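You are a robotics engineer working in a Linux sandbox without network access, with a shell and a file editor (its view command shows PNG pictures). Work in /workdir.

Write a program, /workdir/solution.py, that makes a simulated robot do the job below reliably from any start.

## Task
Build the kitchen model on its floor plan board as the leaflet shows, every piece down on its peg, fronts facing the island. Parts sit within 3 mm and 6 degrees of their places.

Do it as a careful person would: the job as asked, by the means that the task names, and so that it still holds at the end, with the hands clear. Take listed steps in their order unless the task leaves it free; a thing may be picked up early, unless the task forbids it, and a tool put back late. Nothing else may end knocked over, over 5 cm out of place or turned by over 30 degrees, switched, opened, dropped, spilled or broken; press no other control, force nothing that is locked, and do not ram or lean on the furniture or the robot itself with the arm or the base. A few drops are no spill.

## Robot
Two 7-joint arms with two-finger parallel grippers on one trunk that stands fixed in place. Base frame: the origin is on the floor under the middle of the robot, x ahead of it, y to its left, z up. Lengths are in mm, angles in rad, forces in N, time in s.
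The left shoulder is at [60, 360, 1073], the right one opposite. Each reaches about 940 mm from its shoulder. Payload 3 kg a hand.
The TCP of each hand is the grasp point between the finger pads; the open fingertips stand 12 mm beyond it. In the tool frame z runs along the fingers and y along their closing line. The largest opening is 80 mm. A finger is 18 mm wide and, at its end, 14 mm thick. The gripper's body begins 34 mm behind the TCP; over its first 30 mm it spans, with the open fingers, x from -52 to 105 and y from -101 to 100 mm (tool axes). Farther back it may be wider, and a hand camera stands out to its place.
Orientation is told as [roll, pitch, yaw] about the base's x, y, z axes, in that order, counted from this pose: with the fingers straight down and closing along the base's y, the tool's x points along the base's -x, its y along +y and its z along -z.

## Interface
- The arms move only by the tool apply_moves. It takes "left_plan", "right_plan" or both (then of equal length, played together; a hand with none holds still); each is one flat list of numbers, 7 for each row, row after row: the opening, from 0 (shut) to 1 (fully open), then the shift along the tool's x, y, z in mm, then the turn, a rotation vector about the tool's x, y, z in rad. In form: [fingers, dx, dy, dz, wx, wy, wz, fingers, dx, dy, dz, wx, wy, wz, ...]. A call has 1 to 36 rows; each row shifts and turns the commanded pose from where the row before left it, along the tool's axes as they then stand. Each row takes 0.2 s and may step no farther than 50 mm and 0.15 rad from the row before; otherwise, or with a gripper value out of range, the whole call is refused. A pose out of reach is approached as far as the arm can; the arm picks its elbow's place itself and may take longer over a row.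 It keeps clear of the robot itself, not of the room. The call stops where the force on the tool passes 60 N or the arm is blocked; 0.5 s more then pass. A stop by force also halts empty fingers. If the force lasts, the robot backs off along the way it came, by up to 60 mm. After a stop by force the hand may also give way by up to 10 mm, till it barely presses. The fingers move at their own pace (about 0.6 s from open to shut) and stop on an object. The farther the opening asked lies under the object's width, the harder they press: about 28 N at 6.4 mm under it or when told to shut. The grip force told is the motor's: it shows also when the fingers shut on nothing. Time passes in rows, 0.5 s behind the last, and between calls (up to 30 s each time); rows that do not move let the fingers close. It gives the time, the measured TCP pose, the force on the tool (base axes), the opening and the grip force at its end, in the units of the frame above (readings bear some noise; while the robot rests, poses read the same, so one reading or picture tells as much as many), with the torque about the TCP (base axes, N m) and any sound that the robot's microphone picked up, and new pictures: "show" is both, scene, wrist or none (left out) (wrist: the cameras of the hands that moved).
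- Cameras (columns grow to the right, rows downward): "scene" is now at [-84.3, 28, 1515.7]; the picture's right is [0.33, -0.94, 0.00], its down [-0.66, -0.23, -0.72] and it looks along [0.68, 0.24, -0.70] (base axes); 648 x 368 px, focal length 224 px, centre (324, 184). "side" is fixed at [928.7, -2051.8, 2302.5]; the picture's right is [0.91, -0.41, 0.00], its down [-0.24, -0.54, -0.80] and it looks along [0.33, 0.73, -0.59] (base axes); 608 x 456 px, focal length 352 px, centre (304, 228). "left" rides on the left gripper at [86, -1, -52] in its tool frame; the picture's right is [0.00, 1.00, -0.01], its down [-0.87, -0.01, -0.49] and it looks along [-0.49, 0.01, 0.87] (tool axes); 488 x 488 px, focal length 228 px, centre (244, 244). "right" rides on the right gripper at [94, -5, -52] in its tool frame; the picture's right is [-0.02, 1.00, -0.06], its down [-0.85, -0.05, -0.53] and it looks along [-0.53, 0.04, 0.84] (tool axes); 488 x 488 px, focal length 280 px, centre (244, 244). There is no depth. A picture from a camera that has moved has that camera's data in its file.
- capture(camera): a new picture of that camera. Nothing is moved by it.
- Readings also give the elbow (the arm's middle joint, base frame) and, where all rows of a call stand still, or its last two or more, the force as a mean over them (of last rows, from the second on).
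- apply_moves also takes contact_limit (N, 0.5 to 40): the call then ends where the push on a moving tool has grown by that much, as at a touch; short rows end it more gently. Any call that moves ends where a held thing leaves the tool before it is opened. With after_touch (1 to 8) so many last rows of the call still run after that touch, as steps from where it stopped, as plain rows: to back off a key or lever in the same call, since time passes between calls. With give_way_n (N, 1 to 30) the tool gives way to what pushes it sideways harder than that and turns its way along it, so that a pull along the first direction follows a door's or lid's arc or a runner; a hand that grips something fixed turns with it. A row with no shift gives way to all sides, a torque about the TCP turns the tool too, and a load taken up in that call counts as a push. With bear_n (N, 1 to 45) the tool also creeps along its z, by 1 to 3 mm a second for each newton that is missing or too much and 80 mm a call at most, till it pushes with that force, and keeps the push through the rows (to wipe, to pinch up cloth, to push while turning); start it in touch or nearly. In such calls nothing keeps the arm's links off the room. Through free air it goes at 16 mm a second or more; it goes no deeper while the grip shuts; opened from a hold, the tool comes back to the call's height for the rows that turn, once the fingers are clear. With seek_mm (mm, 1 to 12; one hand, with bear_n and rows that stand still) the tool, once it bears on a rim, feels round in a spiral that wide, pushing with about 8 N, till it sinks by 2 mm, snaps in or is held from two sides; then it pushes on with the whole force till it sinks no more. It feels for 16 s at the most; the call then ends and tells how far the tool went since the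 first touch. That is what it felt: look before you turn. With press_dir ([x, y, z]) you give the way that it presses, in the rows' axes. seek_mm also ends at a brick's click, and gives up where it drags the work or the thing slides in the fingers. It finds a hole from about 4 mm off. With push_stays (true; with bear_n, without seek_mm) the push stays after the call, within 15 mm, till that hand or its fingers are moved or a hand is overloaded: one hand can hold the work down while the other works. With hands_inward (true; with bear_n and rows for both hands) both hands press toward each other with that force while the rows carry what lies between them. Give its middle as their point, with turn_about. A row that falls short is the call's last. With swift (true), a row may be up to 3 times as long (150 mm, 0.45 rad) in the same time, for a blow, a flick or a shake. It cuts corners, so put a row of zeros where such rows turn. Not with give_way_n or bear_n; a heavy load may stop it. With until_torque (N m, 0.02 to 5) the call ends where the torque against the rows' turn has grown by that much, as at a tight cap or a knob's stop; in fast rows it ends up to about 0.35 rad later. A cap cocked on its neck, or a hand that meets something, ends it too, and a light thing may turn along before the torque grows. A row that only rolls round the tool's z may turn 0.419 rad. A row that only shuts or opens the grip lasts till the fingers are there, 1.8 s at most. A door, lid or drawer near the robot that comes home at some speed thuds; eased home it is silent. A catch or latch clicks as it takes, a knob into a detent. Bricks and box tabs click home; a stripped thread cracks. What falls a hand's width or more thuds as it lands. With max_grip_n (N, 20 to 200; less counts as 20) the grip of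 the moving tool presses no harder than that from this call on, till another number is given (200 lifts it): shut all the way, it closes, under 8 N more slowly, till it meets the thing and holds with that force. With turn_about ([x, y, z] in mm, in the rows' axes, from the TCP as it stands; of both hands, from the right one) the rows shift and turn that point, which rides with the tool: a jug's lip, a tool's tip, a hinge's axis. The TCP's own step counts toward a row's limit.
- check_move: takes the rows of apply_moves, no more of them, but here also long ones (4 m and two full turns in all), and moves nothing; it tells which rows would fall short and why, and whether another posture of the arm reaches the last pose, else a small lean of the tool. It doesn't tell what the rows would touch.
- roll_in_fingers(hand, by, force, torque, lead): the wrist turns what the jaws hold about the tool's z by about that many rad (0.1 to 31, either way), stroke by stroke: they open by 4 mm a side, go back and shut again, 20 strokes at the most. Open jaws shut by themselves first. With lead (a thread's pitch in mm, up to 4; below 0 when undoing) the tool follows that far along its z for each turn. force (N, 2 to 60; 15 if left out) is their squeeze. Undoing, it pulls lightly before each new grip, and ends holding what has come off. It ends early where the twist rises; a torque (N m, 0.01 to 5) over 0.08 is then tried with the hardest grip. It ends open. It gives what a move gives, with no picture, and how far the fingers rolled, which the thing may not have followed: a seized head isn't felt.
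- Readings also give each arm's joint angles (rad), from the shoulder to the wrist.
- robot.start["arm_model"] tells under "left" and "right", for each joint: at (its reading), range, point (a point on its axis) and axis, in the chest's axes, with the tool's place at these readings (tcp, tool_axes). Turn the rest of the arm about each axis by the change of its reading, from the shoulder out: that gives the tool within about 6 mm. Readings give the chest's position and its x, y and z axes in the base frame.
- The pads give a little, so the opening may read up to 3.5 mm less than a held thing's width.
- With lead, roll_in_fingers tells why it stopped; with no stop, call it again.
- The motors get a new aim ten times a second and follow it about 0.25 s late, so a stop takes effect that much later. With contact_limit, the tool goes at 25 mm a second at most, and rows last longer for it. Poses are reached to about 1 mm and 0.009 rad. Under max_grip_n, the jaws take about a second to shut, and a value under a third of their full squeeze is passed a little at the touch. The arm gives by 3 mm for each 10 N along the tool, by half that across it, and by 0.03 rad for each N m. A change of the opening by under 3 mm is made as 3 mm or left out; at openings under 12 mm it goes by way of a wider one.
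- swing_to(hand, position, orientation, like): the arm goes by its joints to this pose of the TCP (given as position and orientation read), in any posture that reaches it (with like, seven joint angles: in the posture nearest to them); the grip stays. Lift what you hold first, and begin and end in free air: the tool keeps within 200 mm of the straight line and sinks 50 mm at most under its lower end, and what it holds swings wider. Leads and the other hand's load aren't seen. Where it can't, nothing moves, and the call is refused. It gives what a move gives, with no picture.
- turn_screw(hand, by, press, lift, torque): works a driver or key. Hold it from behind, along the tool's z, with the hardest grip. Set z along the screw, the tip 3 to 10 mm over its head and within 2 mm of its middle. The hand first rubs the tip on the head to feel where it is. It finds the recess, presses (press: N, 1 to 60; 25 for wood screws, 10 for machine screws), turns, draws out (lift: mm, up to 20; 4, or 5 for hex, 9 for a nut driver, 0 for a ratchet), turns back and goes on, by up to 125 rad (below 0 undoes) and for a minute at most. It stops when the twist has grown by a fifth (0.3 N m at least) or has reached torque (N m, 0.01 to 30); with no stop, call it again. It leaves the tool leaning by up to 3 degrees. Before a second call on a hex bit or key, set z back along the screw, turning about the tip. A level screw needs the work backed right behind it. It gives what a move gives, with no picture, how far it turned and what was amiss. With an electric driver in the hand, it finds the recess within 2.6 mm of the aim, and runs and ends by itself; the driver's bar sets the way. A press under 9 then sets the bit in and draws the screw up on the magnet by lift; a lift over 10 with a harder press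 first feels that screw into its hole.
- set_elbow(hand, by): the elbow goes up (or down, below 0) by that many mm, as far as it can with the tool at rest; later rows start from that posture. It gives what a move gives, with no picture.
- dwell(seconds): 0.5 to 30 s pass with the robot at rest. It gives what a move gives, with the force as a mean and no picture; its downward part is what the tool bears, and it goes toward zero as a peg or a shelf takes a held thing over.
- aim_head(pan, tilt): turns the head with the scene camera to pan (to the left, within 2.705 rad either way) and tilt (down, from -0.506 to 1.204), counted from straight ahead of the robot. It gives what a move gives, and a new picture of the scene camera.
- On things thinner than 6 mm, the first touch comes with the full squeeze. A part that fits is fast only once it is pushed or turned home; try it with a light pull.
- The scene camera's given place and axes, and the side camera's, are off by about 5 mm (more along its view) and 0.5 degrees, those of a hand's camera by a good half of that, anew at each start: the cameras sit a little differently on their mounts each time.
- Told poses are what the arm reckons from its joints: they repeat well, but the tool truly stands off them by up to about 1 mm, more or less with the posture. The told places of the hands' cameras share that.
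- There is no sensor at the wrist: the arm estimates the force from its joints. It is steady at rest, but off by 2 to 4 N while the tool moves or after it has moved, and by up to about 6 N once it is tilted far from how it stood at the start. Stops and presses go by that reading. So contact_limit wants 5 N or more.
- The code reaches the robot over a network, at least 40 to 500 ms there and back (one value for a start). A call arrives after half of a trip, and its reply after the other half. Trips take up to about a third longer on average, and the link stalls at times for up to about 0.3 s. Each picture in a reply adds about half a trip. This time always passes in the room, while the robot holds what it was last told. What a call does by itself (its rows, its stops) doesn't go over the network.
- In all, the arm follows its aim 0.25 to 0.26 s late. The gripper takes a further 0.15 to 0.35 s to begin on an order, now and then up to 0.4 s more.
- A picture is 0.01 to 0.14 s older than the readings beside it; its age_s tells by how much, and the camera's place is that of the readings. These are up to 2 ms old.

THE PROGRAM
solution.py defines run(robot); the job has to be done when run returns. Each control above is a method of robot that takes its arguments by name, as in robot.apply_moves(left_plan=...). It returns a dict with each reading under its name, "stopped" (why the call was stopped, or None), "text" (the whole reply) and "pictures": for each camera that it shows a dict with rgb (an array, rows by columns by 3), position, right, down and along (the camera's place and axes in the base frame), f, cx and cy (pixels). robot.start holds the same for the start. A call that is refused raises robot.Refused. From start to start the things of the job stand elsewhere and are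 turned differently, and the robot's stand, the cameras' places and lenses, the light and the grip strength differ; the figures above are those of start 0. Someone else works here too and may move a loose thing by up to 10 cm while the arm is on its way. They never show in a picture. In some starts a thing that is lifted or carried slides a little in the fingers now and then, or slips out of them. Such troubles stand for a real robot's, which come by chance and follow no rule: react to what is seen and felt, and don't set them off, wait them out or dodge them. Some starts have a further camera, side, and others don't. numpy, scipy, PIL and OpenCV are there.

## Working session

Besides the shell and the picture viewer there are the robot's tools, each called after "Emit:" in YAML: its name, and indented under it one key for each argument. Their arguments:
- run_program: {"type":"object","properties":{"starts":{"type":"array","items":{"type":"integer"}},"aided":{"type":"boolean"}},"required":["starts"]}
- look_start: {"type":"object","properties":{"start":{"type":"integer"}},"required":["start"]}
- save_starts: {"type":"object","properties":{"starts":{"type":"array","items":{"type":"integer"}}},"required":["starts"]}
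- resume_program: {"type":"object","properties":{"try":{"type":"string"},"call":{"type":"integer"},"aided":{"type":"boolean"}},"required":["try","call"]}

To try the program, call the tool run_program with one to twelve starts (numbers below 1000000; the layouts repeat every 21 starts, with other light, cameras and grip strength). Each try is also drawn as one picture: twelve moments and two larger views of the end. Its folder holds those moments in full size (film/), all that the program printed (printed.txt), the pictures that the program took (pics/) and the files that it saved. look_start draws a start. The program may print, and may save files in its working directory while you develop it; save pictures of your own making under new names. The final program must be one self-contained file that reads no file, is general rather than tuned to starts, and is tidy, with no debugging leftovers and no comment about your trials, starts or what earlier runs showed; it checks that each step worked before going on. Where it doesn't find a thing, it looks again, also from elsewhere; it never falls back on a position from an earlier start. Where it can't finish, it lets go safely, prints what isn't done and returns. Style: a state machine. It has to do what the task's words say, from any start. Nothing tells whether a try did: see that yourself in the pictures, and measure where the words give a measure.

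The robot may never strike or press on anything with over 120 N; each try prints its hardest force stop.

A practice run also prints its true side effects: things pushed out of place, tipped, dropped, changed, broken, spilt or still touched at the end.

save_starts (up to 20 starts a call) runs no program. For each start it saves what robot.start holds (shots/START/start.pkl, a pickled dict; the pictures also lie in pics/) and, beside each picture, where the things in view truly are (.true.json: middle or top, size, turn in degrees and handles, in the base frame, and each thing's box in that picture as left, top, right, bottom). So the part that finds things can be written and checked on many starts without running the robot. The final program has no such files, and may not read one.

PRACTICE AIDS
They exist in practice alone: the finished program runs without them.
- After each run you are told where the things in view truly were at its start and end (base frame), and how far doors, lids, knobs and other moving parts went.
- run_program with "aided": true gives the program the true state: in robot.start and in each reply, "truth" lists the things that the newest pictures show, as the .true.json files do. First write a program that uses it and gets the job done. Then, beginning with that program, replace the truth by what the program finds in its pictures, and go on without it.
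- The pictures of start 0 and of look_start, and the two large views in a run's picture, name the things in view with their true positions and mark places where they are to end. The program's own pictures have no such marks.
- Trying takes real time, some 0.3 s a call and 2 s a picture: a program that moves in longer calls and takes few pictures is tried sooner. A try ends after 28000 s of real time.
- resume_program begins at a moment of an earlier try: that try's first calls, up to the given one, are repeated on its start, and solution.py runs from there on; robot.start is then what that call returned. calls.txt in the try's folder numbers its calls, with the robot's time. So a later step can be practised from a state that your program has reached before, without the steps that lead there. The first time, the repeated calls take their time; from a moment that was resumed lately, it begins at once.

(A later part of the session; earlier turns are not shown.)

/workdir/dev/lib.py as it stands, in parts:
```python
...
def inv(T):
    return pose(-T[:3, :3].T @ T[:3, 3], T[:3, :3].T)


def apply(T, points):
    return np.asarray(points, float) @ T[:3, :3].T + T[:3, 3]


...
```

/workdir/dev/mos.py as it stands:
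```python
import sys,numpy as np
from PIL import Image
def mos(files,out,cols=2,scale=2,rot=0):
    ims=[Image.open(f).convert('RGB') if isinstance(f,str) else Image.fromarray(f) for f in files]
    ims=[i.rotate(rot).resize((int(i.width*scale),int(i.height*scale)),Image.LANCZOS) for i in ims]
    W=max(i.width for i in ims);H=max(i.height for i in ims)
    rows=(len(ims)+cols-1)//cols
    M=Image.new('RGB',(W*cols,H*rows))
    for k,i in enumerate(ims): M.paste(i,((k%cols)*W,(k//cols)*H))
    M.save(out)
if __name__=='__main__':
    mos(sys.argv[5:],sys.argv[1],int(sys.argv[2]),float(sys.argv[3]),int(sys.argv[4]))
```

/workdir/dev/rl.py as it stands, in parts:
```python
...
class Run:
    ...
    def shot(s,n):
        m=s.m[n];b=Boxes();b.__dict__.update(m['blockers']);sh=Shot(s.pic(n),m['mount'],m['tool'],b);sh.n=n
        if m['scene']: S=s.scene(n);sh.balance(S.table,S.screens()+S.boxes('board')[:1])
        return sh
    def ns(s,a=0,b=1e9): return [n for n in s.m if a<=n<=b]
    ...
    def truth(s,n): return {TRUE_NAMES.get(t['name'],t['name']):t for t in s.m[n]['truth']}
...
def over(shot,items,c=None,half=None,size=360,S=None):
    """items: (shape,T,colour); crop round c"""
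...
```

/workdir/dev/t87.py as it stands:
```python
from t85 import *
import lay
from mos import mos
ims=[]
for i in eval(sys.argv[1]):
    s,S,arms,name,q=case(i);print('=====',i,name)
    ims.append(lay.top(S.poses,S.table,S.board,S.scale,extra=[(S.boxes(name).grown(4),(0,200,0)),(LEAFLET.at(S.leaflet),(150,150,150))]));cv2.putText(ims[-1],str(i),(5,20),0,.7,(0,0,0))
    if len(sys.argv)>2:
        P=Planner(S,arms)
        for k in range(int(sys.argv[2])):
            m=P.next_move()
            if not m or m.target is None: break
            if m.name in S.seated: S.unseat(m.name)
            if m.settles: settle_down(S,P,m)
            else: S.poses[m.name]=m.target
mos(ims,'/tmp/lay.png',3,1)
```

```bash
cd /workdir/dev; python3 t87.py "[217]" 3 2>&1 | cut -c1-260 | head -30; cat src/15_model.py
```

```text
===== 217 hob
route hob inf inf
route left stool 0.001 5.077
move left stool left tool [ 618.67 -114.54  781.32] [ 0. -0. -1.] 18.6 35.6 grip [ 0.    0.   35.32] to [560.87 -80.35 746.  ] False 0.0
route hob inf inf
route hob inf inf
move hob right tool [ 710.2  -173.57  760.92] [-0.    0.26 -0.97] 22.319 29.319 salvage 27.113 [ 548.4  -231.16  769.61   24.81  -92.6    22.74] 95.0
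route hob inf inf
route hob inf inf
move hob left tool [ 558.78 -225.16  760.92] [-0.22 -0.13 -0.97] 22.319 29.319 salvage 27.538 [ 541.02 -220.33  769.61  -24.81   92.6    22.74] 95.0


# ---------------------------------------------------------------- the kit, at its nominal size
# A piece's frame stands on its underside: x along its width, its front towards -y.
# The board's frame has x along the back row and y towards that row.

BOARD_SIZE, BOARD_TOP = (270, 210), 12.0
PEG_INSET, PEG_HEIGHT, PIN_RADIUS = 11.2, 6.5, 2.7
DEPTH, LOW, TALL = 30.0, 46.0, 108.0
TABLE_SIZE, USUAL_HEIGHT = (606, 958), 740.0

CABINETS = {    # width, height, then x, y and turn on the board
    "corner": (32, LOW, -106, 68.5, 0), "narrow cabinet": (38, LOW, -70, 68.5, 0),
    "drawers": (26, LOW, -37, 68.5, 0), "dishwasher": (29, LOW, -107, 38, np.pi / 2),
    "sink": (44, LOW, -107, 0.5, np.pi / 2), "wide cabinet": (54, LOW, -107, -49.5, np.pi / 2),
    "microwave": (30, TALL, -8, 68.5, 0), "fridge": (52, TALL, 34, 68.5, 0),
    "oven": (35, TALL, 78.5, 68.5, 0), "pantry": (25, TALL, 109.5, 68.5, 0)}
SEATS = {name: pose((x, y, BOARD_TOP), rot_z(turn)) for name, (_, _, x, y, turn) in CABINETS.items()}
SEATS.update({"wall": pose((-73, 92.5, BOARD_TOP)), "island": pose((12, -15.5, BOARD_TOP)),
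              "slab": pose((12, -19, BOARD_TOP + 37)), "hob": pose((12, -4.5, BOARD_TOP + 47.5)),
              "bowl": pose((12, -31.7, BOARD_TOP + 47.5)),
              "left stool": pose((-9, -71.5, BOARD_TOP)), "right stool": pose((33, -71.5, BOARD_TOP))})
FOOTPRINTS = {name: (sizes[0], DEPTH) for name, sizes in CABINETS.items()}
FOOTPRINTS.update({"wall": (98, 16), "island": (76, 44)})
STOOLS = ("left stool", "right stool")
ORDER = ("corner", "narrow cabinet", "drawers", "dishwasher", "sink", "wide cabinet", "wall", "microwave", "fridge",
         "oven", "pantry", "island", "slab", "bowl", "hob", *STOOLS)
PIECES = (*ORDER, "rest")
CARRIERS = {"slab": "island", "bowl": "slab", "hob": "slab"}
FAMILIES = (ORDER[7:11], ("wall",), ("island",), ORDER[:6], ("slab",), ("hob",), ("bowl",), STOOLS, ("rest",))
FRONTS = {      # handles and panels: x, width, lower and upper end
    "narrow cabinet": [(-3.5, 2, 25, 38), (3.5, 2, 25, 38)], "sink": [(-3.5, 2, 25, 38), (3.5, 2, 25, 38)],
    "drawers": [(0, 13, 35, 37), (0, 13, 22, 24), (0, 13, 10, 12)], "dishwasher": [(0, 27, 4.5, 36)],
    "wide cabinet": [(-13, 2, 25, 38), (5, 2, 25, 38), (23, 2, 25, 38)], "pantry": [(8, 2, 42, 64)],
    "microwave": [(0, 27, 55, 79), (-2.8, 16, 60.5, 74), (9, 4, 60.5, 74)],
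    "oven": [(0, 32, 16.5, 81), (0, 22, 51, 66), (0, 22, 23, 37.5)],
    "fridge": [(0, 48, 91, 104), (0, 2, 5, 90.5), (-3.5, 2, 43, 64), (3.5, 2, 43, 64)]}


def peg_outline(name, inset):
    width, depth = FOOTPRINTS[name]
    return apply(SEATS[name], lifted(rectangle(width - inset, depth - inset), 0))[:, :2]


def socket_outline(name):
    return rectangle(*np.subtract(FOOTPRINTS[name], PEG_INSET - 1))


def board_shape():
    shape = Shape(4.0).prism(rectangle(*BOARD_SIZE), 0, BOARD_TOP)
    for name in FOOTPRINTS:
        shape.printed(peg_outline(name, 0.5), BOARD_TOP)
        shape.prism(peg_outline(name, PEG_INSET), BOARD_TOP, BOARD_TOP + (15 if name == "wall" else 5.4), "wood")
    for name in STOOLS:
        shape.printed(circle(9.7, *SEATS[name][:2, 3]), BOARD_TOP)
        shape.prism(circle(PIN_RADIUS, *SEATS[name][:2, 3], sides=8), BOARD_TOP, BOARD_TOP + 5, "wood")
    return shape


def cabinet_shape(name):
    width, height = CABINETS[name][:2]
    outline = rectangle(width, DEPTH)
    if height == TALL:
        shape, top = Shape().prism(outline, 0, TALL, "dark"), TALL
    else:
        top = LOW - 3.5
        shape = Shape().prism(outline, 0, top, "dark", UP).prism(outline, top, LOW, "stone", -UP)
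    shape.hollowed(socket_outline(name), 0, -UP)
    if name == "sink":
        shape.uncover(shape.skin[:, 1, 2] > 0.9)
    return shape.fronted(FRONTS[name], top) if name in FRONTS else shape


def island_shape():
    shape = Shape().prism(rectangle(76, 44), 0, 43, "dark")
    shape.hollowed(socket_outline("island"), 0, -UP).hollowed(rectangle(55, 27.6), 43, UP)
    rims = [span for side in (-1, 1) for span in ((27.5 * side, 38 * side, -22, 22, 36, 43),
                                                  (-38, 38, 13.8 * side, 22 * side, 36, 43))]
    shape.boxes = Boxes.spanning((-38, 38, -22, 22, 0, 36.5), *rims)
    return shape


def slab_shape():
    x = np.linspace(-41, 41, 7)
    plate = np.concatenate([np.column_stack([x, -28.5 + 7 * (x / 41) ** 2]),
                            [[41.1, 3], [41, 28.5], [14, 28.6], [-14, 28.6], [-41, 28.5], [-41.1, 3]]])
    return (Shape(2.0).prism(rectangle(54, 26, 0, 3.5), 0, 6).prism(plate, 6, 10.5, "stone")
            .prism(rectangle(35, 12, 0, 14.5), 10.5, 15, "wood").prism(circle(2.5, 0, -12.7, 8), 10.5, 15, "wood"))


def hob_shape():
    shape = Shape(2.5).prism(rectangle(49.4, 23.5), 0, 9, "steel").printed(rectangle(11.6, 18.3), 9, "dark")
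    for x, y in itertools.product((-15, 15), (-5, 5)):
        shape.printed(circle(4.7, x, y, 8), 9, "dark")
    shape.key = shape.boxes, "stone"
    return shape


def rest_shape():
    shape = Shape(4.0).prism(rectangle(104, 52), 0, 8.5, "wood").prism(rectangle(90, 6), 8.5, 27)
    shape.skin_tones = np.full(len(shape.skin), "shaded wood")
    return shape


SHAPES = {name: cabinet_shape(name) for name in CABINETS}
SHAPES.update({
    "wall": Shape(4.0).prism(rectangle(98, 16), 0, TALL, "plain").prism(rectangle(98, 14, 0, -15), 68, TALL, "dark",
                                                                        (0, 1, 0)),
    "island": island_shape(), "slab": slab_shape(), "hob": hob_shape(),
    "bowl": Shape(2.0).prism(circle(7, sides=28), 0, 14.9, "blue", upper=circle(8.8, sides=28))
                      .hollowed(circle(7.2, sides=8), 14.9, UP, 1.0),
    "rest": rest_shape()})
SHAPES.update(dict.fromkeys(STOOLS, Shape().prism(circle(10), 0, 1.6, "steel", UP)
                            .prism(circle(10), 1.6, 8, "steel", -UP, circle(5)).prism(circle(2.4, sides=8), 8, 29, "steel")
                            .prism(circle(9.9), 29.2, 37.4, "red")))
BOARD, PADS = board_shape(), pads_shape()
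TABLE = Shape(12.0).prism(rectangle(*TABLE_SIZE), -1, 0, "plain")
LEAFLET_PLACE = pose((70, -35, 0))
LEAFLET = Boxes.spanning((0, 160, -440, 0, 0, 325)).at(pose(R=rot([0, 0.52, 0])))
WALL_GAP = 29.0             # between the table's left edge and the room's wall
BACKSTOP = TABLE_SIZE[1] / 2 + WALL_GAP
ROOM = Boxes.spanning(      # round the table: the room's wall, and the things on the other tables
    (-1500, 1500, 478, 700, -700, 1500), (-200, 900, -900, -560, -40, 320), (303, 900, -900, 480, -40, 320))


def kit_at(scale):
    """The shapes of a kit of that size; the wall's wooden rest isn't part of the model."""
    return {name: shape if name == "rest" else shape.scaled(scale) for name, shape in {**SHAPES, "board": BOARD}.items()}


def earlier(name):
    return PIECES[:PIECES.index(name)]


def peg_height(name):
    return 16.0 if name == "wall" else PEG_HEIGHT


def turns_alike(name):
    """In how many turns about its upright axis a piece looks and fits the same."""
    return 24 if name in ("bowl", *STOOLS) else 2 if name in ("corner", "island", "hob", "rest") else 1


def standing_turns(name):
    """The ways a piece can be set down and picked up again, upright first."""
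    rolls = {"wall": (0, 180, -90), "slab": (0, 180), "bowl": (0, 80, 180), "rest": (0,)}.get(
        name, (0, 90, 180) if turns_alike(name) > 1 else (0, 90, -90, 180))
    sideways = () if turns_alike(name) > 2 or name in ("slab", "rest", "hob") else (90, -90)[:3 - turns_alike(name)]
    return [rot([np.radians(a), 0, 0]) for a in rolls] + [rot([0, np.radians(a), 0]) for a in sideways]
```

```bash
cd /workdir/dev; cat rl.py; grep -n "pic 702" ../runs/038_start131/log.txt; awk 'NR>0' ../runs/038_start131/log.txt | grep -n -A45 -B32 "pic 702" | cut -c1-200
```

```text
"""load a run's shots"""
from lib import *
import pickle,glob
from PIL import Image
from mos import mos
class Run:
    def __init__(s,name):
        s.d=sorted(glob.glob('/workdir/runs/'+name))[-1];f=open(s.d+'/shots.pkl','rb');s.start=pickle.load(f);s.m={}
        try:
            while 1: m=pickle.load(f);s.m[m['n']]=m
        except (EOFError,pickle.UnpicklingError): pass
        fs=sorted((f for f in glob.glob(s.d+'/pics/*.png') if not f.split('/')[-1].startswith('000_')),key=lambda f:int(f.split('/')[-1].split('_')[0]));s.f=dict(zip(s.m,fs[2:]))
    def scene(s,n):
        m=s.m[n]['scene'];S=Scene(m['table'],m['poses']['board'],m['scale']);S.table=m['table'];S.leaflet=m['leaflet'];S.poses=dict(m['poses']);S.seated=list(m['seated']);return S
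    def pic(s,n):
        m=s.m[n];T=m['told']
        return dict(rgb=np.array(Image.open(s.f[n]).convert('RGB')),position=T[:3,3],right=T[:3,0],down=T[:3,1],along=T[:3,2],f=m['f'],cx=m['centre'][0]+.5,cy=m['centre'][1]+.5)
    def shot(s,n):
        m=s.m[n];b=Boxes();b.__dict__.update(m['blockers']);sh=Shot(s.pic(n),m['mount'],m['tool'],b);sh.n=n
        if m['scene']: S=s.scene(n);sh.balance(S.table,S.screens()+S.boxes('board')[:1])
        return sh
    def ns(s,a=0,b=1e9): return [n for n in s.m if a<=n<=b]
    def shots(s,a,b): return [s.shot(n) for n in s.ns(a,b)]
    def truth(s,n): return {TRUE_NAMES.get(t['name'],t['name']):t for t in s.m[n]['truth']}
    def capture(s,camera):
        n=[n for n in s.m if s.m[n]['cam']==camera][0];p=s.pic(n)
        R=Rotation.from_euler("xyz",s.start[camera+"_orientation"]).as_matrix()@FINGERS_DOWN
        T=pose(s.start[camera+'_position'],R)@inv(s.m[n]['tool']);p['position']=apply(T,p['position'])
        for k in('right','down','along'):p[k]=T[:3,:3]@p[k]
        return dict(pictures={camera:p})
    def arms(s): return [Arm(s,h) for h in HANDS]
def over(shot,items,c=None,half=None,size=360,S=None):
    """items: (shape,T,colour); crop round c"""
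    if c is None: p=shot.centre;r=244
    else: p=shot.project(np.array(c,float));r=half*shot.f/apply(inv(shot.camera),c)[2]
    k=size/2/r;M=np.array([[k,0,size/2-k*p[0]],[0,k,size/2-k*p[1]]])
    im=cv2.warpAffine(shot.rgb,M,(size,size),flags=cv2.INTER_CUBIC)
    for shape,T,col,*bl in items:
        for q in outline_in(shot,shape,T,bl[0] if bl else Boxes())[2]: cv2.circle(im,tuple(np.int32(np.round((q-p)*k+size/2)).tolist()),1,col,-1)
    im=im[::-1,::-1].copy();cv2.putText(im,str(getattr(shot,'n','')),(3,14),0,.5,(255,255,0));return im
def show(R,ns,name=None,half=60,size=360,cols=4,draw=True,c=None):
    ims=[]
    for n in ns:
        S=R.scene(n);sh=R.shot(n)
        it=[(S.kit[k],T,(0,255,0) if k==name else (0,160,255),S.screens(k)) for k,T in S.poses.items() if draw and (k==name or draw==2)]
        ims.append(over(sh,it,c if c is not None else S.middle(name) if name in S.poses else None,half,size))
    mos(ims,'/tmp/o.png',cols,1)
def recal(R):
    """replace the mounts by the present calibration"""
    import lib
    shots=[R.shot(n) for n in R.ns()[4:16]];S=R.scene(R.ns()[5]);M={h:np.zeros(6) for h in HANDS}
    for s in shots: s.mount=M[R.m[s.n]['cam']]
    B,sc=fit_board(shots,S.board,S.scale,(8,6,4));B,sc=fit_board(shots,B,sc,CALIBRATION_REACHES,list(M.values()))
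    for m in R.m.values(): m['mount']=M[m['cam']]
    return B,sc
942:  pic 702 left
910-  ERR bowl [-1.8  0.8  0. ] yaw 0.0 tilt 0.2 1
911-  ERR slab [-1.2 -0.3  1.5] yaw -0.2 tilt 0.0 0
912-  TRUE moved bowl [736.0, 213.0, 830.0] -> [736.0, 212.0, 814.0] 159.0 -> 160.0 tilt 1
913-  pic 681 left
914-held 0.616 [-0.2  -0.1  -0.19  0.   -0.01 -0.  ] 0.622 [-0.31  0.   -0.13  0.    0.    0.  ] 0.34
915-base board [-0.97  0.31  0.    0.    0.    0.13] [ 0.98 59.  ]
916-base slab [-0.16  0.04  0.    0.    0.    0.21] [ 0.68 94.  ]
917-  ERR bowl [-1.7  0.4  0.1] yaw 0.0 tilt 0.2 1
918-  ERR slab [-1.2 -0.   1.5] yaw -0.0 tilt 0.0 0
919-== SEAT t=1283.8
920-press [-0.17 -0.16 -3.1   0.11 -0.11 -0.33] [ 1.1 -0.6 -0.5] stopped in row 7 (left hand): the force on the tool changed by as much as was asked; the commanded pose now lies on the row's line, as 
921-press [-0.14 -0.06 -2.8   0.11 -0.11 -0.33] [ 0.5 -0.4 -0.4] stopped in row 6 (left hand): the force on the tool changed by as much as was asked; the commanded pose now lies on the row's line, as 
922-tried bowl [ 0.15 -0.48 -0.  ] 2.804
923-  pic 686 left
924-held 0.632 [-0.24 -0.18 -0.19  0.   -0.01 -0.  ] 0.651 [-0.49  0.   -0.05  0.    0.    0.  ] 0.492
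925-base board [-0.75  0.05  0.    0.    0.    0.26] [ 0.97 65.  ]
926-base slab [ 1.4  -0.21  0.    0.    0.    0.14] [ 0.66 95.  ]
927-  ERR bowl [-1.7  0.5 -0.1] yaw 0.0 tilt 0.2 1
928-  ERR slab [-1.3 -0.6  1.5] yaw 0.4 tilt 0.0 0
929-press [-1.9   0.52 -4.2   0.11 -0.11  0.07] [-0.2 -1.8  1.1] stopped in row 6 (left hand): the force on the tool changed by as much as was asked; the commanded pose now lies on the row's line, as 
930-press [-2.16  0.28 -4.2   0.11 -0.11  0.07] [-0.1 -2.1  1. ] stopped in row 7 (left hand): the force on the tool changed by as much as was asked; the commanded pose now lies on the row's line, as 
931-tried bowl [-1.4   0.44  0.  ] 4.204
932-  pic 694 left
933-held 0.63 [-0.2  -0.06 -0.1   0.   -0.   -0.  ] 0.63 [-0.2  0.  -0.1  0.  -0.   0. ] 0.225
934-base board [-0.18  0.25  0.   -0.   -0.   -0.13] [ 1. 52.]
935-base slab [-0.28 -0.08  0.    0.    0.    0.15] [ 0.64 96.  ]
936-  ERR bowl [-2.2  1.1  0.4] yaw 0.0 tilt 0.2 1
937-  ERR slab [-1.4 -0.3  1.5] yaw 0.5 tilt 0.0 0
938-press [ 0.43  1.53  0.59  0.11 -0.17 -0.24] [ 0.1 -0.6  0.9] stopped in row 8 (left hand): the force on the tool changed by as much as was asked; the commanded pose now lies on the row's line, as 
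939-tried bowl [ 0.96  1.36 -0.  ] -0.596
940-== RELEASE t=1311.0
941-  TRUE moved bowl [739.0, 211.0, 812.0] -> [735.0, 205.0, 834.0] 161.0 -> 162.0 tilt 1
942:  pic 702 left
943-  presence bowl 0.125 44 1.0
944-doubt bowl 0.125
945-released bowl [1.63 0.61 0.   0.   0.   0.  ]
946-  ERR bowl [  0.1   9.1 -31.7] yaw 0.0 tilt 0.0 1
947-== CHOOSE t=1316.5
948-== SEARCH t=1316.5
949-true up 2.905 0.007
950-  TRUE moved bowl [735.0, 205.0, 834.0] -> [673.0, 277.0, 927.0] 162.0 -> 149.0 tilt 1
951-  pic 707 left
952-  TRUE moved bowl [673.0, 277.0, 927.0] -> [669.0, 109.0, 959.0] 149.0 -> 141.0 tilt 27
953-  pic 710 left
954-  TRUE moved bowl [669.0, 109.0, 959.0] -> [623.0, 77.0, 942.0] 141.0 -> -154.0 tilt 9
955-  pic 713 left
956-  TRUE moved bowl [623.0, 77.0, 942.0] -> [690.0, 324.0, 962.0] -154.0 -> 45.0 tilt 4
957-  pic 716 left
958-  TRUE moved bowl [690.0, 324.0, 962.0] -> [814.0, 293.0, 911.0] 45.0 -> 47.0 tilt 9
959-  pic 719 left
960-  TRUE moved bowl [814.0, 293.0, 911.0] -> [825.0, 229.0, 943.0] 47.0 -> 21.0 tilt 6
961-  pic 722 left
962-  TRUE moved bowl [825.0, 229.0, 943.0] -> [704.0, 160.0, 936.0] 21.0 -> 31.0 tilt 9
963-  pic 725 left
964-  TRUE moved bowl [704.0, 160.0, 936.0] -> [741.0, 102.0, 943.0] 31.0 -> -31.0 tilt 7
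965-  pic 728 left
966-look 500 8 0.762
967-  review board 0.889 6777 [ 0.42  0.94  0.    0.    0.   -0.46]
968-  refit drawers 5 0.967 0.997 [-0.46  0.32 -0.95 -0.33  0.52 -0.07]
969-  review drawers 0.967 [ 0.99 -0.54  0.    0.   -0.    0.34] [-0.34 -0.82  0.   -0.    0.    0.65]
970-  refit sink 6 0.883 0.987 [ 0.69  0.09 -1.07 -0.44 -0.48  0.2 ]
971-  review sink 0.883 [-0.69 -0.12  0.    0.   -0.   -0.02] [-0.09 -0.79  0.    0.    0.   -0.23]
972-  refit wide cabinet 6 0.886 0.991 [-0.12 -0.05 -0.93 -0.39  0.15  0.2 ]
973-  review wide cabinet 0.886 [-0.48  0.27  0.    0.   -0.   -0.27] [ 0.29 -0.42  0.    0.    0.   -0.23]
974-  refit microwave 6 0.863 0.955 [-0.56  0.02 -1.17 -0.29  0.42  0.55]
975-  review microwave 0.863 [ 2.28 -0.42  0.   -0.    0.   -0.24] [ 0.66 -0.35  0.   -0.   -0.   -0.99]
976-  refit fridge 6 0.617 0.726 [ 4.35 -0.12 -1.34  0.01 -1.72  0.16]
977-  review fridge 0.617 [-0.51  0.47  0.   -0.   -0.   -0.12] [-2.   -0.03  0.    0.   -0.   -0.08]
978-  refit oven 6 0.709 0.783 [ 0.08 -0.14 -1.14 -0.45  0.61  1.1 ]
979-  review oven 0.709 [ 0.75 -0.64  0.   -0.   -0.   -0.63] [-0.3 -0.5  0.   0.   0.  -0.4]
980-  refit island 5 0.873 0.931 [ 0.04 -0.21 -1.13 -0.58 -0.14  0.07]
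981-  review island 0.873 [-0.13 -0.05  0.    0.    0.    0.05] [ 0.48  0.11  0.    0.   -0.   -0.03]
982-  refit slab 6 0.676 0.803 [ 0.16 -0.23 -1.42 -0.02 -0.07  0.04]
983-  review slab 0.676 [-0.68  0.21  0.    0.    0.    0.52] [ 0.17 -0.75  0.   -0.    0.    0.5 ]
984-  refit bowl 6 0.0 0.0 [-1.8   2.08  0.66  1.88  6.45  0.  ]
985-  review bowl 0.0 [-0.03  1.41  0.    0.    0.    0.  ] [-1.76  1.24  0.   -0.   -0.    0.  ]
986-[] []
987-[] []
```

```bash
cd /workdir/dev; cat src/20_edges.py
```

```text
# ---------------------------------------------------------------- pictures and edge fitting

class Shot:
    """A picture of a hand camera. `mount` is that camera's calibration, shared by all its shots."""

    def __init__(self, picture, mount, tool, blockers):
        self.rgb, self.mount, self.tool, self.blockers = np.asarray(picture["rgb"]), mount, tool, blockers
        u, _, v = np.linalg.svd(np.array([picture["right"], picture["down"], picture["along"]], float).T)
        self.told = pose(picture["position"], u @ v)
        self.f, self.centre = picture["f"], np.array([picture["cx"] - 0.5, picture["cy"] - 0.5])
        self.white = np.percentile(self.rgb[::8, ::8], 60, axis=(0, 1))
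        self._channels, self._likeness = {}, {}

    @property
    def camera(self):
        return self.told @ pose(self.mount[:3], rot(self.mount[3:6]))

    @property
    def eye(self):
        return self.camera[:3, 3]

    def unscreened(self):
        """The same shot, for looking at the hand itself."""
        shot = copy.copy(self)
        shot.blockers = Boxes()
        return shot

    def project(self, points, camera=None):
        local = apply(inv(self.camera if camera is None else camera), points)
        return self.centre + self.f * local[..., :2] / np.maximum(local[..., 2:], 1e-3)

    def rays(self, pixels):
        local = (np.asarray(pixels, float) - self.centre) / self.f
        return np.concatenate([local, np.ones_like(local[..., :1])], -1) @ self.camera[:3, :3].T

    def on_plane(self, pixels, height):
        rays = self.rays(pixels)
        return self.eye + rays * (height - self.eye[2]) / np.minimum(rays[..., 2:], -1e-3)

    def frames(self, pixels, border=3):
        return np.all((pixels > border) & (pixels < np.array(self.rgb.shape[1::-1]) - 1 - border), -1)

    def sees(self, points, blockers=Boxes(), border=3):
        seen = self.frames(self.project(points), border)
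        seen[seen] = ~(self.blockers + blockers).hide(self.eye, points[seen])
        return seen

    def channel(self, name, pixels):
        """The colour, brightness, woodiness or redness at these pixels."""
        if name == "colour":
            return np.float32(sample(self.rgb, pixels))
        step = np.float32(0.01 if name == "grey" else 0.0002)
        if name not in self._channels:
            r, g, b = cv2.split(cv2.GaussianBlur(self.rgb / np.float32(self.white), (0, 0), 0.6))
            image = self.rgb.mean(2) if name == "grey" else (r - b) / (r + b + 0.2) if name == "wood" else r - g
            self._channels[name] = np.int16(image / step)
        return step * sample(self._channels[name], pixels)

    def balance(self, table, blockers):
        """Takes the table's colour in this picture for white."""
        x, y = np.array(TABLE_SIZE) / 2
        pixels = np.mgrid[4:self.rgb.shape[1]:8, 4:self.rgb.shape[0]:8].reshape(2, -1).T
        points = self.on_plane(pixels, table[2, 3])
        seen = np.all(np.abs(apply(inv(table), points)[:, :2]) < [x, y], 1) & self.sees(points, blockers)
        if seen.sum() > 100:
            self.white = np.percentile(self.rgb[pixels[seen, 1], pixels[seen, 0]], 62, axis=0)
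            self._channels, self._likeness = {}, {}
        return self

    def likeness(self, tone, pixels):
        """How much these pixels look like a surface of that tone, from 0 to 1."""
        if tone not in self._likeness:
            r, g, b = cv2.split(cv2.GaussianBlur(np.float32(self.rgb / self.white), (0, 0), 0.7))
            grey, red = (r + g + b) / 3, ramp((r - g) / (r + g + 0.2), 0.2, 0.3)
            if tone == "stone":
                image = speckle(grey)
            elif tone == "near stone":
                image = np.maximum(speckle(grey), cv2.resize(speckle(cv2.pyrDown(grey)), grey.shape[::-1]))
            elif tone == "wood":
                image = ramp((r - b) / (r + b + 0.2), 0.08, 0.16) * ramp(r, 0.3, 0.45) * (1 - red)
            elif tone == "shaded wood":
                image = ramp((r - b) / (r + b + 0.1), 0.1, 0.2)
            elif tone == "red":
                image = red
            elif tone == "near red":    # a stool's seat has a sheen in the hand
                image = np.maximum(red, ramp((r - 2 * g + np.minimum(g, b)) / (r + g + 0.2), 0.06, 0.12))
            elif tone == "blue":
                image = ramp((b - r) / (r + b + 0.2), 0.1, 0.22)
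            else:
                image = ramp(grey, 0.65, 0.42) if tone == "dark" else ramp(grey, 0.35, 0.55)
            self._likeness[tone] = np.uint8(255 * image + 0.5)
        return sample(self._likeness[tone], pixels) / np.float32(255)

    def free_of(self, boxes):
        """A mask of the pixels that show neither the hand nor one of the boxes."""
        mask = np.pad(np.ones(np.array(self.rgb.shape[:2]) - 6, np.uint8), 3)
        corners = (self.blockers + boxes).corners()
        ahead = apply(inv(self.camera), corners)[..., 2].max(1) > 5
        for outline in np.clip(self.project(corners[ahead]), -2e4, 2e4):
            cv2.fillConvexPoly(mask, cv2.convexHull(np.int32(np.round(outline))), 0)
        return mask


def sample(image, pixels):
    """Bilinear values of an image at an array of pixels."""
    flat = np.clip(pixels, -9, 9999).reshape(-1, 2).astype(np.float32)
    padded = np.concatenate([flat, np.zeros((512 - len(flat) % 512, 2), np.float32)]).reshape(-1, 512, 2)
    values = cv2.remap(image, padded, None, cv2.INTER_LINEAR, borderMode=cv2.BORDER_REPLICATE)
    return values.reshape((-1,) + image.shape[2:])[:len(flat)].reshape(pixels.shape[:-1] + image.shape[2:])


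def speckle(grey):
    """How speckled a picture is at each pixel, from 0 to 1."""
    grain = np.sqrt(np.abs(cv2.cornerMinEigenVal(np.log(grey + 0.25), 5)))
    return ramp(cv2.GaussianBlur(grain, (0, 0), 1.5), 0.018, 0.04)


def edge_response(shot, tone, pixels, normals, offsets):
    """How much the picture looks like the edge of that tone at each offset along the outward normals.

    The offsets step by half a pixel. A response over 1 is a clear edge.
    """
    wide = np.concatenate([offsets[0] + np.arange(-4, 0) / 2, offsets, offsets[-1] + np.arange(1, 5) / 2])
    band = np.arange(-4, 5.0) if tone == "stone" else np.arange(-1, 2.0)
    sideways = band[:, None, None, None] * (normals[:, None, ::-1] * [1, -1])
    name = {"dark": "grey", "line": "grey", "wood": "wood", "red": "red"}.get(tone, "colour")
    lines = shot.channel(name, pixels[:, None] + wide[:, None] * normals[:, None] + sideways)
    if tone == "stone":
        busy = np.linalg.norm(lines[:, :, 2:] - lines[:, :, :-2], axis=3).mean(0)
        return (busy[:, 3:-3] - 1.5 * busy[:, 6:]) / (0.04 * lines.mean((0, 2, 3))[:, None] + 2)
    profile = lines.mean(0)
    step = profile[:, 5:-3] - profile[:, 3:-5]
    if tone == "line":
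        sides = np.minimum(profile[:, 7:-1], profile[:, 1:-7]) * 0.5 + (profile[:, 7:-1] + profile[:, 1:-7]) * 0.25
        return (sides - profile[:, 4:-4]) / (0.06 * profile.mean(1, keepdims=True) + 2)
    if tone == "dark":
        inside = ndimage.uniform_filter1d(profile[:, :-8], 3, axis=1)
        return step / (0.08 * profile.max(1, keepdims=True) + 4) * (inside < 0.72 * profile[:, 8:] + 0.1 * step)
    if name == "colour":
        return np.linalg.norm(step, axis=2) / (0.04 * profile.mean((1, 2))[:, None] + 4)
    return -step / 0.035


def find_edges(shot, tone, pixels, normals, reach):
    """Offsets along the normals of the best edges within reach, and which were found at all."""
    offsets = np.arange(-np.ceil(reach * 2) - 1, np.ceil(reach * 2) + 2) / 2
    response = edge_response(shot, tone, pixels, normals, offsets)
    before, here, after = response[:, :-2], response[:, 1:-1], response[:, 2:]
    peaks = (here >= before) & (here > after) & (here > 1)
    merit = peaks * np.sqrt(np.abs(here)) * np.exp(-0.5 * (offsets[1:-1] / reach) ** 2)
    best = np.arange(len(pixels)), merit.argmax(1)
    bend = np.minimum(before[best] - 2 * here[best] + after[best], -1e-6)
    return offsets[1:-1][best[1]] + np.clip(0.25 * (before[best] - after[best]) / bend, -0.25, 0.25), peaks[best]


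def outline_in(shot, shape, T, blockers):
    """The shape's visible edge samples in a shot: own points, tones, pixels and outward normals."""
    eye = apply(inv(T), shot.eye)
    points, tangents, inwards, tones = shape.outline(eye)
    world = apply(T, points)
    seen = shot.sees(world, blockers, 4)
    seen[seen] = ~shape.cores.hide(eye, points[seen])
    points, tones, world = points[seen], tones[seen], world[seen]
    pixels, ahead, inside = shot.project(
        np.array([world, world + tangents[seen] @ T[:3, :3].T, world + inwards[seen] @ T[:3, :3].T]))
    normals = unit((ahead - pixels)[:, ::-1] * [1, -1])
    normals[np.sum(normals * (inside - pixels), 1) > 0] *= -1
    return points, tones, pixels, normals


class Match:
    """The edges of a shape that were found in one shot."""

    def __init__(self, shot, shape, T, blockers, reach):
        points, tones, pixels, normals = outline_in(shot, shape, T, blockers)
        offsets, found = np.zeros(len(points)), np.zeros(len(points), bool)
        for tone in set(tones):
            pick = tones == tone
            offsets[pick], found[pick] = find_edges(shot, tone, pixels[pick], normals[pick], reach)
        self.shot, self.expected = shot, len(points)
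        self.points, self.normals, self.offsets = points[found], normals[found], offsets[found]
        self.targets = np.sum(pixels * normals, 1)[found] + self.offsets
        self.unseen = tones[~found], (pixels + 3 * normals)[~found]

    def due(self, lenient):
        """How many edges ought to show. Leniently, none is due before a background of its own tone."""
        tones, beyond = self.unseen
        return self.expected - sum(np.sum(self.shot.likeness(tone, beyond[tones == tone]) > 0.5)
                                   for tone in ("dark", "stone") if lenient and tone in tones)

    def errors(self, T, camera=None):
        return np.sum(self.shot.project(apply(T, self.points), camera) * self.normals, 1) - self.targets


def robust_solve(errors, x, spread, width, rounds=3):
    """Gauss-Newton with a redescending loss of that width (px) and a prior of that spread around zero."""
    free = np.flatnonzero(spread)
    x = np.array(x, float)
    now = errors(x)
    slopes = np.array([(errors(x + 1e-3 * spread[i] * np.eye(len(x))[i]) - now) / 1e-3 for i in free]).T
    for _ in range(rounds):
        weights = 2.0 / (1 + (now / width) ** 2) ** 2
        normal = slopes.T @ (slopes * weights[:, None]) + np.eye(len(free))
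        step = -np.linalg.solve(normal, slopes.T @ (weights * now) + x[free] / spread[free])
        x[free] += step * spread[free]
        now = now + slopes @ step
    return x


def agreement(shots, shape, T, blockers=Boxes(), slack=1.2, lenient=False):
    """The share of a shape's visible edges that the shots show at that pose, and how many are visible."""
    matches = [Match(shot, shape, T, blockers, slack) for shot in shots]
    expected = sum(m.due(lenient) for m in matches)
    return sum(np.sum(np.abs(m.offsets) < slack) for m in matches) / max(expected, 1), expected


def skin_likeness(shots, shape, T, blockers):
    """How far the shape's visible faces have their tones at that pose, from 0 to 1."""
    values = [[0.5]]
    for shot in shots:
        eye = apply(inv(T), shot.eye)
        points, normals = shape.skin[:, 0], shape.skin[:, 1]
        world = apply(T, points)
        seen = (np.sum(unit(eye - points) * normals, 1) > 0.25) & shot.sees(world, blockers)
        seen[seen] = ~shape.cores.hide(eye, points[seen])
        for tone in set(shape.skin_tones[seen]):
            near = tone in ("stone", "red") and np.linalg.norm(eye - shape.middle) < 0.65 * shot.f
            values.append(shot.likeness("near " * int(near) + tone, shot.project(world[seen & (shape.skin_tones == tone)])))
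    return np.concatenate(values).mean()


def front_likeness(shots, shape, T, blockers):
    """The correlation of the shape's front with the shots, and how well that front is in view (0 to 1)."""
    if shape.marks is None:
        return 0.0, 0.0
    points, normal, light = shape.marks
    world, total, weights = apply(T, points), 0.0, 1e-6
    for shot in shots:
        ray = shot.eye - world.mean(0)
        facing = unit(ray) @ T[:3, :3] @ normal
        if facing > 0.2:
            seen = shot.sees(world, blockers)
            if min(seen[light > 0].mean(), seen[light == 0].mean()) > 0.45:
                grey = shot.channel("grey", shot.project(world[seen])) / shot.white.mean()
                weight = (facing * shot.f / np.linalg.norm(ray)) ** 2
                total += weight * np.cov(grey, light[seen])[0, 1] / (np.hypot(grey.std(), 0.02) * light[seen].std())
                weights += weight
    return total / weights, min(1.0, weights / 0.15)


def hollow_likeness(shots, shape, T, blockers):
    """How far the walls of the shape's hollows are darker than their rims, and how well they are in view (0 to 1)."""
    shades = [[]]
    for shot in shots:
        rays = unit(apply(inv(T), shot.eye) - shape.hollows[:, 0])
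        rows = shape.hollows[np.einsum("nfi,ni->nf", shape.hollows[:, 2:], rays).min(1) > 0.3]
        if len(rows):
            rim, wall = apply(T, rows[:, 0]), apply(T, rows[:, 1])
            light, dark = (shot.channel("grey", shot.project(points)) / shot.white.mean() + 0.05 for points in (rim, wall))
            shades.append(ramp(light / dark, 1.06, 1.3)[shot.sees(rim, blockers)])
    shades = np.concatenate(shades)
    return shades.sum() / max(len(shades), 1), min(1.0, len(shades) / 20)


def front_missing(shots, shape, T, blockers):
    """Whether the shots have a good view of where the front should be, and don't show it."""
    likeness, in_view = front_likeness(shots, shape, T, blockers)
    return in_view > 0.8 and likeness < 0.12


def merit_of(shots, shape, T, blockers, lenient=False):
    """How well the shots show the shape at that pose: about 1 at best, under 0.3 where it isn't."""
    matches = [Match(shot, shape, T, blockers, 2.0) for shot in shots]
    edges = sum(np.exp(-0.5 * m.offsets ** 2).sum() for m in matches) / (sum(m.due(lenient) for m in matches) + 8)
    signs = [sign(shots, shape, T, blockers) for sign in (front_likeness, hollow_likeness)]
    return edges * ramp(skin_likeness(shots, shape, T, blockers), 0.3, 0.85) * np.prod(
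        [1 + 0.7 * in_view * (min(likeness, 0.8) - 0.5) for likeness, in_view in signs])


def fit_pose(shots, shape, T, blockers, spread, reaches=(6, 3, 1.5), frame=None):
    """Moves a shape onto its edges in the shots.

    spread tells how far it may be off: three shifts along and three turns about the axes of the
    frame, which else stands upright in the shape's middle. What has no spread is held.
    """
    frame = pose(apply(T, shape.middle)) if frame is None else frame
    own = inv(frame) @ T

    def moved(x):
        return frame @ pose(x[:3], rot(x[3:])) @ own

    x = np.zeros(6)
    for reach in reaches:
        matches = [m for m in (Match(shot, shape, moved(x), blockers, reach) for shot in shots) if len(m.points)]
        if not matches:
            break
        cameras = [m.shot.camera for m in matches]

        def errors(x):
            placed = moved(x)
            return np.concatenate([m.errors(placed, camera) for m, camera in zip(matches, cameras)])

        x = robust_solve(errors, x, np.array(spread, float), max(0.5 * reach, 0.7))
    return moved(x)


def share_in_view(shot, shape, T, blockers):
    """The share of a shape's outline that nothing hides from the shot."""
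    return len(outline_in(shot, shape, T, blockers)[0]) / max(1, len(shape.outline(apply(inv(T), shot.eye))[0]))


def slack_of(shot, point, distance=2.5):
    """That distance at the point, in pixels."""
    return distance * shot.f / np.linalg.norm(shot.eye - point)
```

```bash
cd /workdir/dev; cat > t91.py <<'E'
from rl import *
R=Run('038_start131')
for n in R.ns(670,740):
    t=R.truth(n).get('bowl')
    if t and R.m[n]['cam']=='left': print(n,apply(inv(R.m[n]['tool']),np.array(t['centre'])).round(1),t['tilt'],t['size'] if 'size' in t else '')
ims=[]
for n in (681,694,702,707,713,722):
    sh=R.shot(n);ims.append(over(sh,[],sh.tool[:3,3],55,400))
mos(ims,'/tmp/o.png',3,1)
E
python3 t91.py; grep "move bowl\|closed" ../runs/038_start131/log.txt | tail -3
```

```text
672 [-0.4  1.5  7. ] 0 [19.0, 19.0, 16.0]
678 [-1.8 -0.3  7. ] 1 [19.0, 19.0, 16.0]
681 [-1.6  0.   7.1] 1 [19.0, 19.0, 16.0]
686 [-1.6 -0.1  6.9] 1 [19.0, 19.0, 16.0]
694 [-2.3 -0.6  7.4] 1 [19.0, 19.0, 16.0]
702 [-1.9 -8.6  8. ] 1 [19.0, 19.0, 16.0]
707 [ -1.7 -31.2   8.2] 1 [19.0, 19.0, 16.0]
710 [ -1.8 -30.4   8.1] 27 [19.0, 19.0, 16.0]
713 [ -2.  -31.3   8.1] 9 [19.0, 19.0, 16.0]
716 [ -1.5 -30.8   7.6] 4 [19.0, 19.0, 16.0]
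719 [ -2.1 -31.4   7.8] 9 [19.0, 19.0, 16.0]
722 [ -1.8 -31.2   8.4] 6 [19.0, 19.0, 16.0]
725 [ -2.5 -30.6   7.9] 9 [19.0, 19.0, 16.0]
728 [ -1.5 -31.1   8.5] 7 [19.0, 19.0, 16.0]
731 [ -1.3 -31.    8.4] 25 [19.0, 19.0, 16.0]
734 [ -22.4 -319.5  188.8] 86 [19.0, 19.0, 16.0]
737 [-71.6 -17.2 196.9] 86 [19.0, 19.0, 16.0]
740 [-106.2  -51.2  122.4] 86 [19.0, 19.0, 16.0]
closed 36.3 36.466 [ 0.9 -2.2 -0.4]
move bowl left tool [770.09   9.81 747.55] [ 0. -0. -1.] 18.754 35.754 grip [ 0.    0.   14.96] to [735.64 213.67 794.58] True 0.0
closed 17.5 18.754 [ 0.4 -1.7 -1.2]
```

View /tmp/o.png

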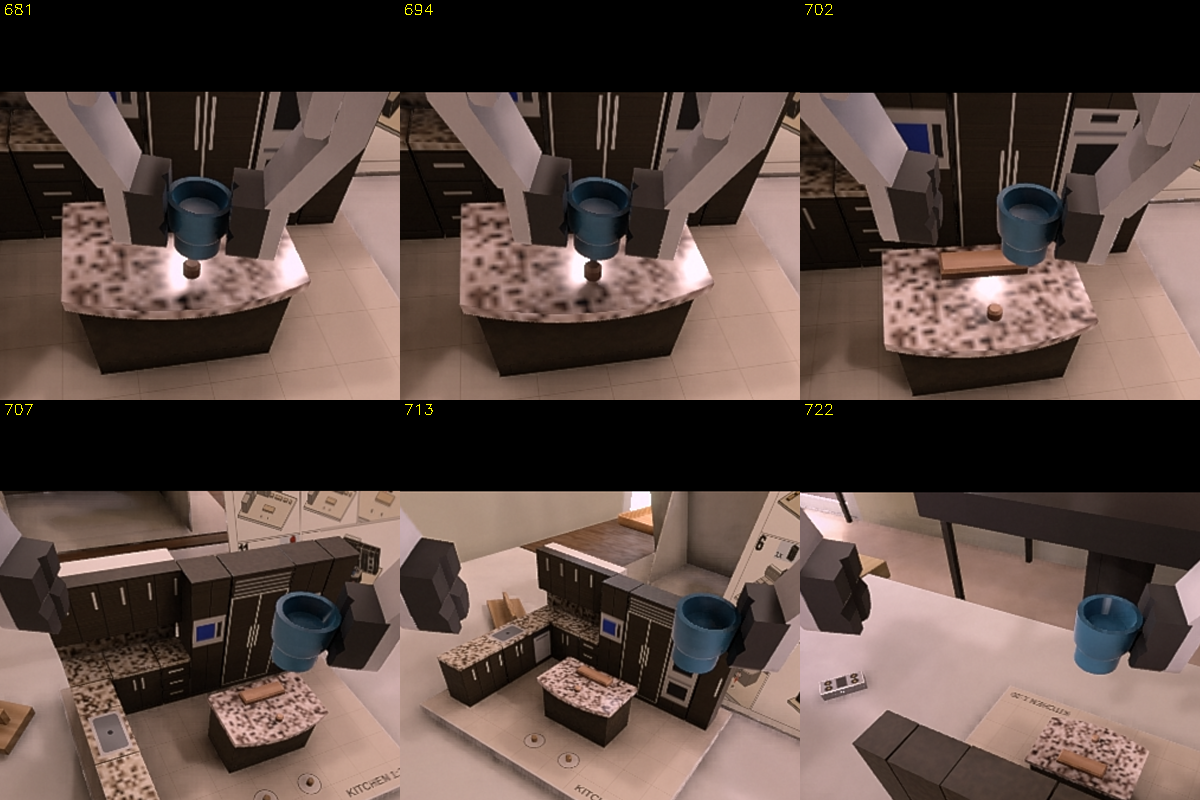

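```bash
cd /workdir/dev; cat probe.py | head -40; cat build.sh; sed -n 668,705p ../runs/038_start131/calls.txt | cut -c1-220; grep -n "def fit_slide" -A42 src/3*.py | cut -d- -f2- | cut -c1-170
```

```text
import pickle
def run(robot):
    s = dict(robot.start)
    print("\n".join(l for l in str(s.get("text")).split("\n") if "right" not in l and "chest" not in l))
    print(s.get("stopped"))
    s["more"] = {c: robot.capture(camera=c)["pictures"] for c in ("scene", "side", "left")}
    pickle.dump(s, open("state.pkl", "wb"))
#!/bin/sh
cd /workdir/dev; cat src/*.py > lib.py
grep -v '#DEV$' lib.py > final.py
case "$1" in dev) cp lib.py ../solution.py;; final) cp final.py ../solution.py;; esac
python3 -c "import lib" && (python3 -m pyflakes final.py 2>/dev/null || true)
668 1261.7 s capture
669 1262.3 s check_move
670 1268.1 s apply_moves
671 1270.3 s apply_moves
672 1270.7 s capture
673 1272.1 s apply_moves
674 1274.4 s apply_moves
675 1276.2 s apply_moves
676 1276.7 s check_move
677 1280.4 s apply_moves
678 1280.8 s capture
679 1281.7 s check_move
680 1283.8 s apply_moves
681 1284.3 s capture
682 1285.8 s apply_moves
683 1288.0 s apply_moves
684 1290.2 s apply_moves
685 1291.7 s apply_moves
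686 1292.1 s capture
687 1293.6 s apply_moves
688 1294.8 s apply_moves
689 1295.9 s apply_moves
690 1297.1 s apply_moves
691 1299.3 s apply_moves
692 1301.6 s apply_moves
693 1303.2 s apply_moves
694 1303.7 s capture
695 1305.1 s apply_moves
696 1306.2 s apply_moves
697 1307.3 s apply_moves
698 1308.5 s apply_moves
699 1311.0 s apply_moves
700 1312.5 s apply_moves
701 1314.5 s apply_moves
702 1314.9 s capture
703 1316.5 s apply_moves
704 1317.2 s check_move
705 1319.6 s apply_moves
src/35_hunt.py:122:def fit_slide(shot, shape, held, blockers, pick, tipped=False, suspected=False):
123-    """The pose of a held piece in the tool frame if the shot clearly shows that it has slid, else None.
124-
125-    It slides downwards, as the hand stands now or as it has stood since the pick.
126-    A piece that was tipped into the grip may also be jammed askew between the pads.
127-    """
128-    ends = unit(-np.array([shot.tool[2, :3], pick[2, :3]]) * [1, 0, 1])
129-    downs = unit(np.linspace(*ends, 1 + round(2 * np.linalg.norm(ends[1] - ends[0]))))
130-    bulk = ramp(shape.size.max(), 20, 35)       # a very small piece shows only how far it has dropped
131-    aside = 0.8 + 2.2 * bulk
132-
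133-    def fitted(shift, turn, spread, reaches, skew=0.0):
134-        guess = shot.tool @ pose(R=rot([skew, bulk * turn, 0])) @ shifted(held, shift)
135-        return fit_pose([shot], shape, guess, blockers, spread, reaches, shot.tool)
136-
137-    def likelihood(fit):
138-        change = inv(shot.tool) @ fit @ inv(held)
139-        drop = max(0, *downs @ change[:3, 3])
140-        return (merit_of([shot], shape, fit, blockers) - (np.sum(change[:3, 3] ** 2) - drop ** 2) / (8 * aside) ** 2
141-                - min(drop, 8) / 250 - (apart(change, np.eye(4))[1] / 1.5) ** 2)
142-
143-    starts = [(np.zeros(3), turn) for turn in (0, -0.15, 0.15, -0.3, 0.3)]
144-    starts += [(drop * down, turn) for down in downs for drop in np.arange(5, sag_of(shape, held, down), 6)
145-               for turn in (0, -0.2, 0.2)]
146-    kept = fitted(*starts[0], [0.3, 0.3, 0.3, 0.002, 0.004, 0.002], (3, 2, 1.5))
147-    spread = [aside, 0.3 + 0.7 * tipped, 3, 0.002 + 0.05 * tipped, bulk / 10, 0.002]
148-    slid = max([kept] + [fitted(*start, spread, (12, 8, 5, 3, 1.5), skew) for start in starts
149-                         for skew in ((0, -0.1, 0.1) if tipped else (0,))], key=likelihood)
150-    before, after = (merit_of([shot], shape, fit, blockers, True) for fit in (kept, slid))
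151-    now = inv(shot.tool) @ slid if tipped else pinched(inv(shot.tool) @ slid @ inv(held)) @ held
152-    moved = np.linalg.norm(apply(now, shape.hull) - apply(held, shape.hull), axis=1).max()
153-    log("held", before, six(inv(shot.tool) @ kept @ inv(held)), after, six(now @ inv(held)), moved)  #DEV
154-    fit_slide.last = before, after, moved, now  #DEV
155-    gain = (0.1 + min(moved, 12) / 100) * (0.4 if suspected else 1)
156-    return now if moved > 1.8 and after > max(before + gain, 0.45) else None
157-
158-
159-class Search:
160-    """Looks for pieces in a set of shots, wherever these show nothing that is known already."""
161-
162-    STEP, MARGIN = 2.5, 60
163-
164-    def __init__(self, shots, scene, fallen):
```

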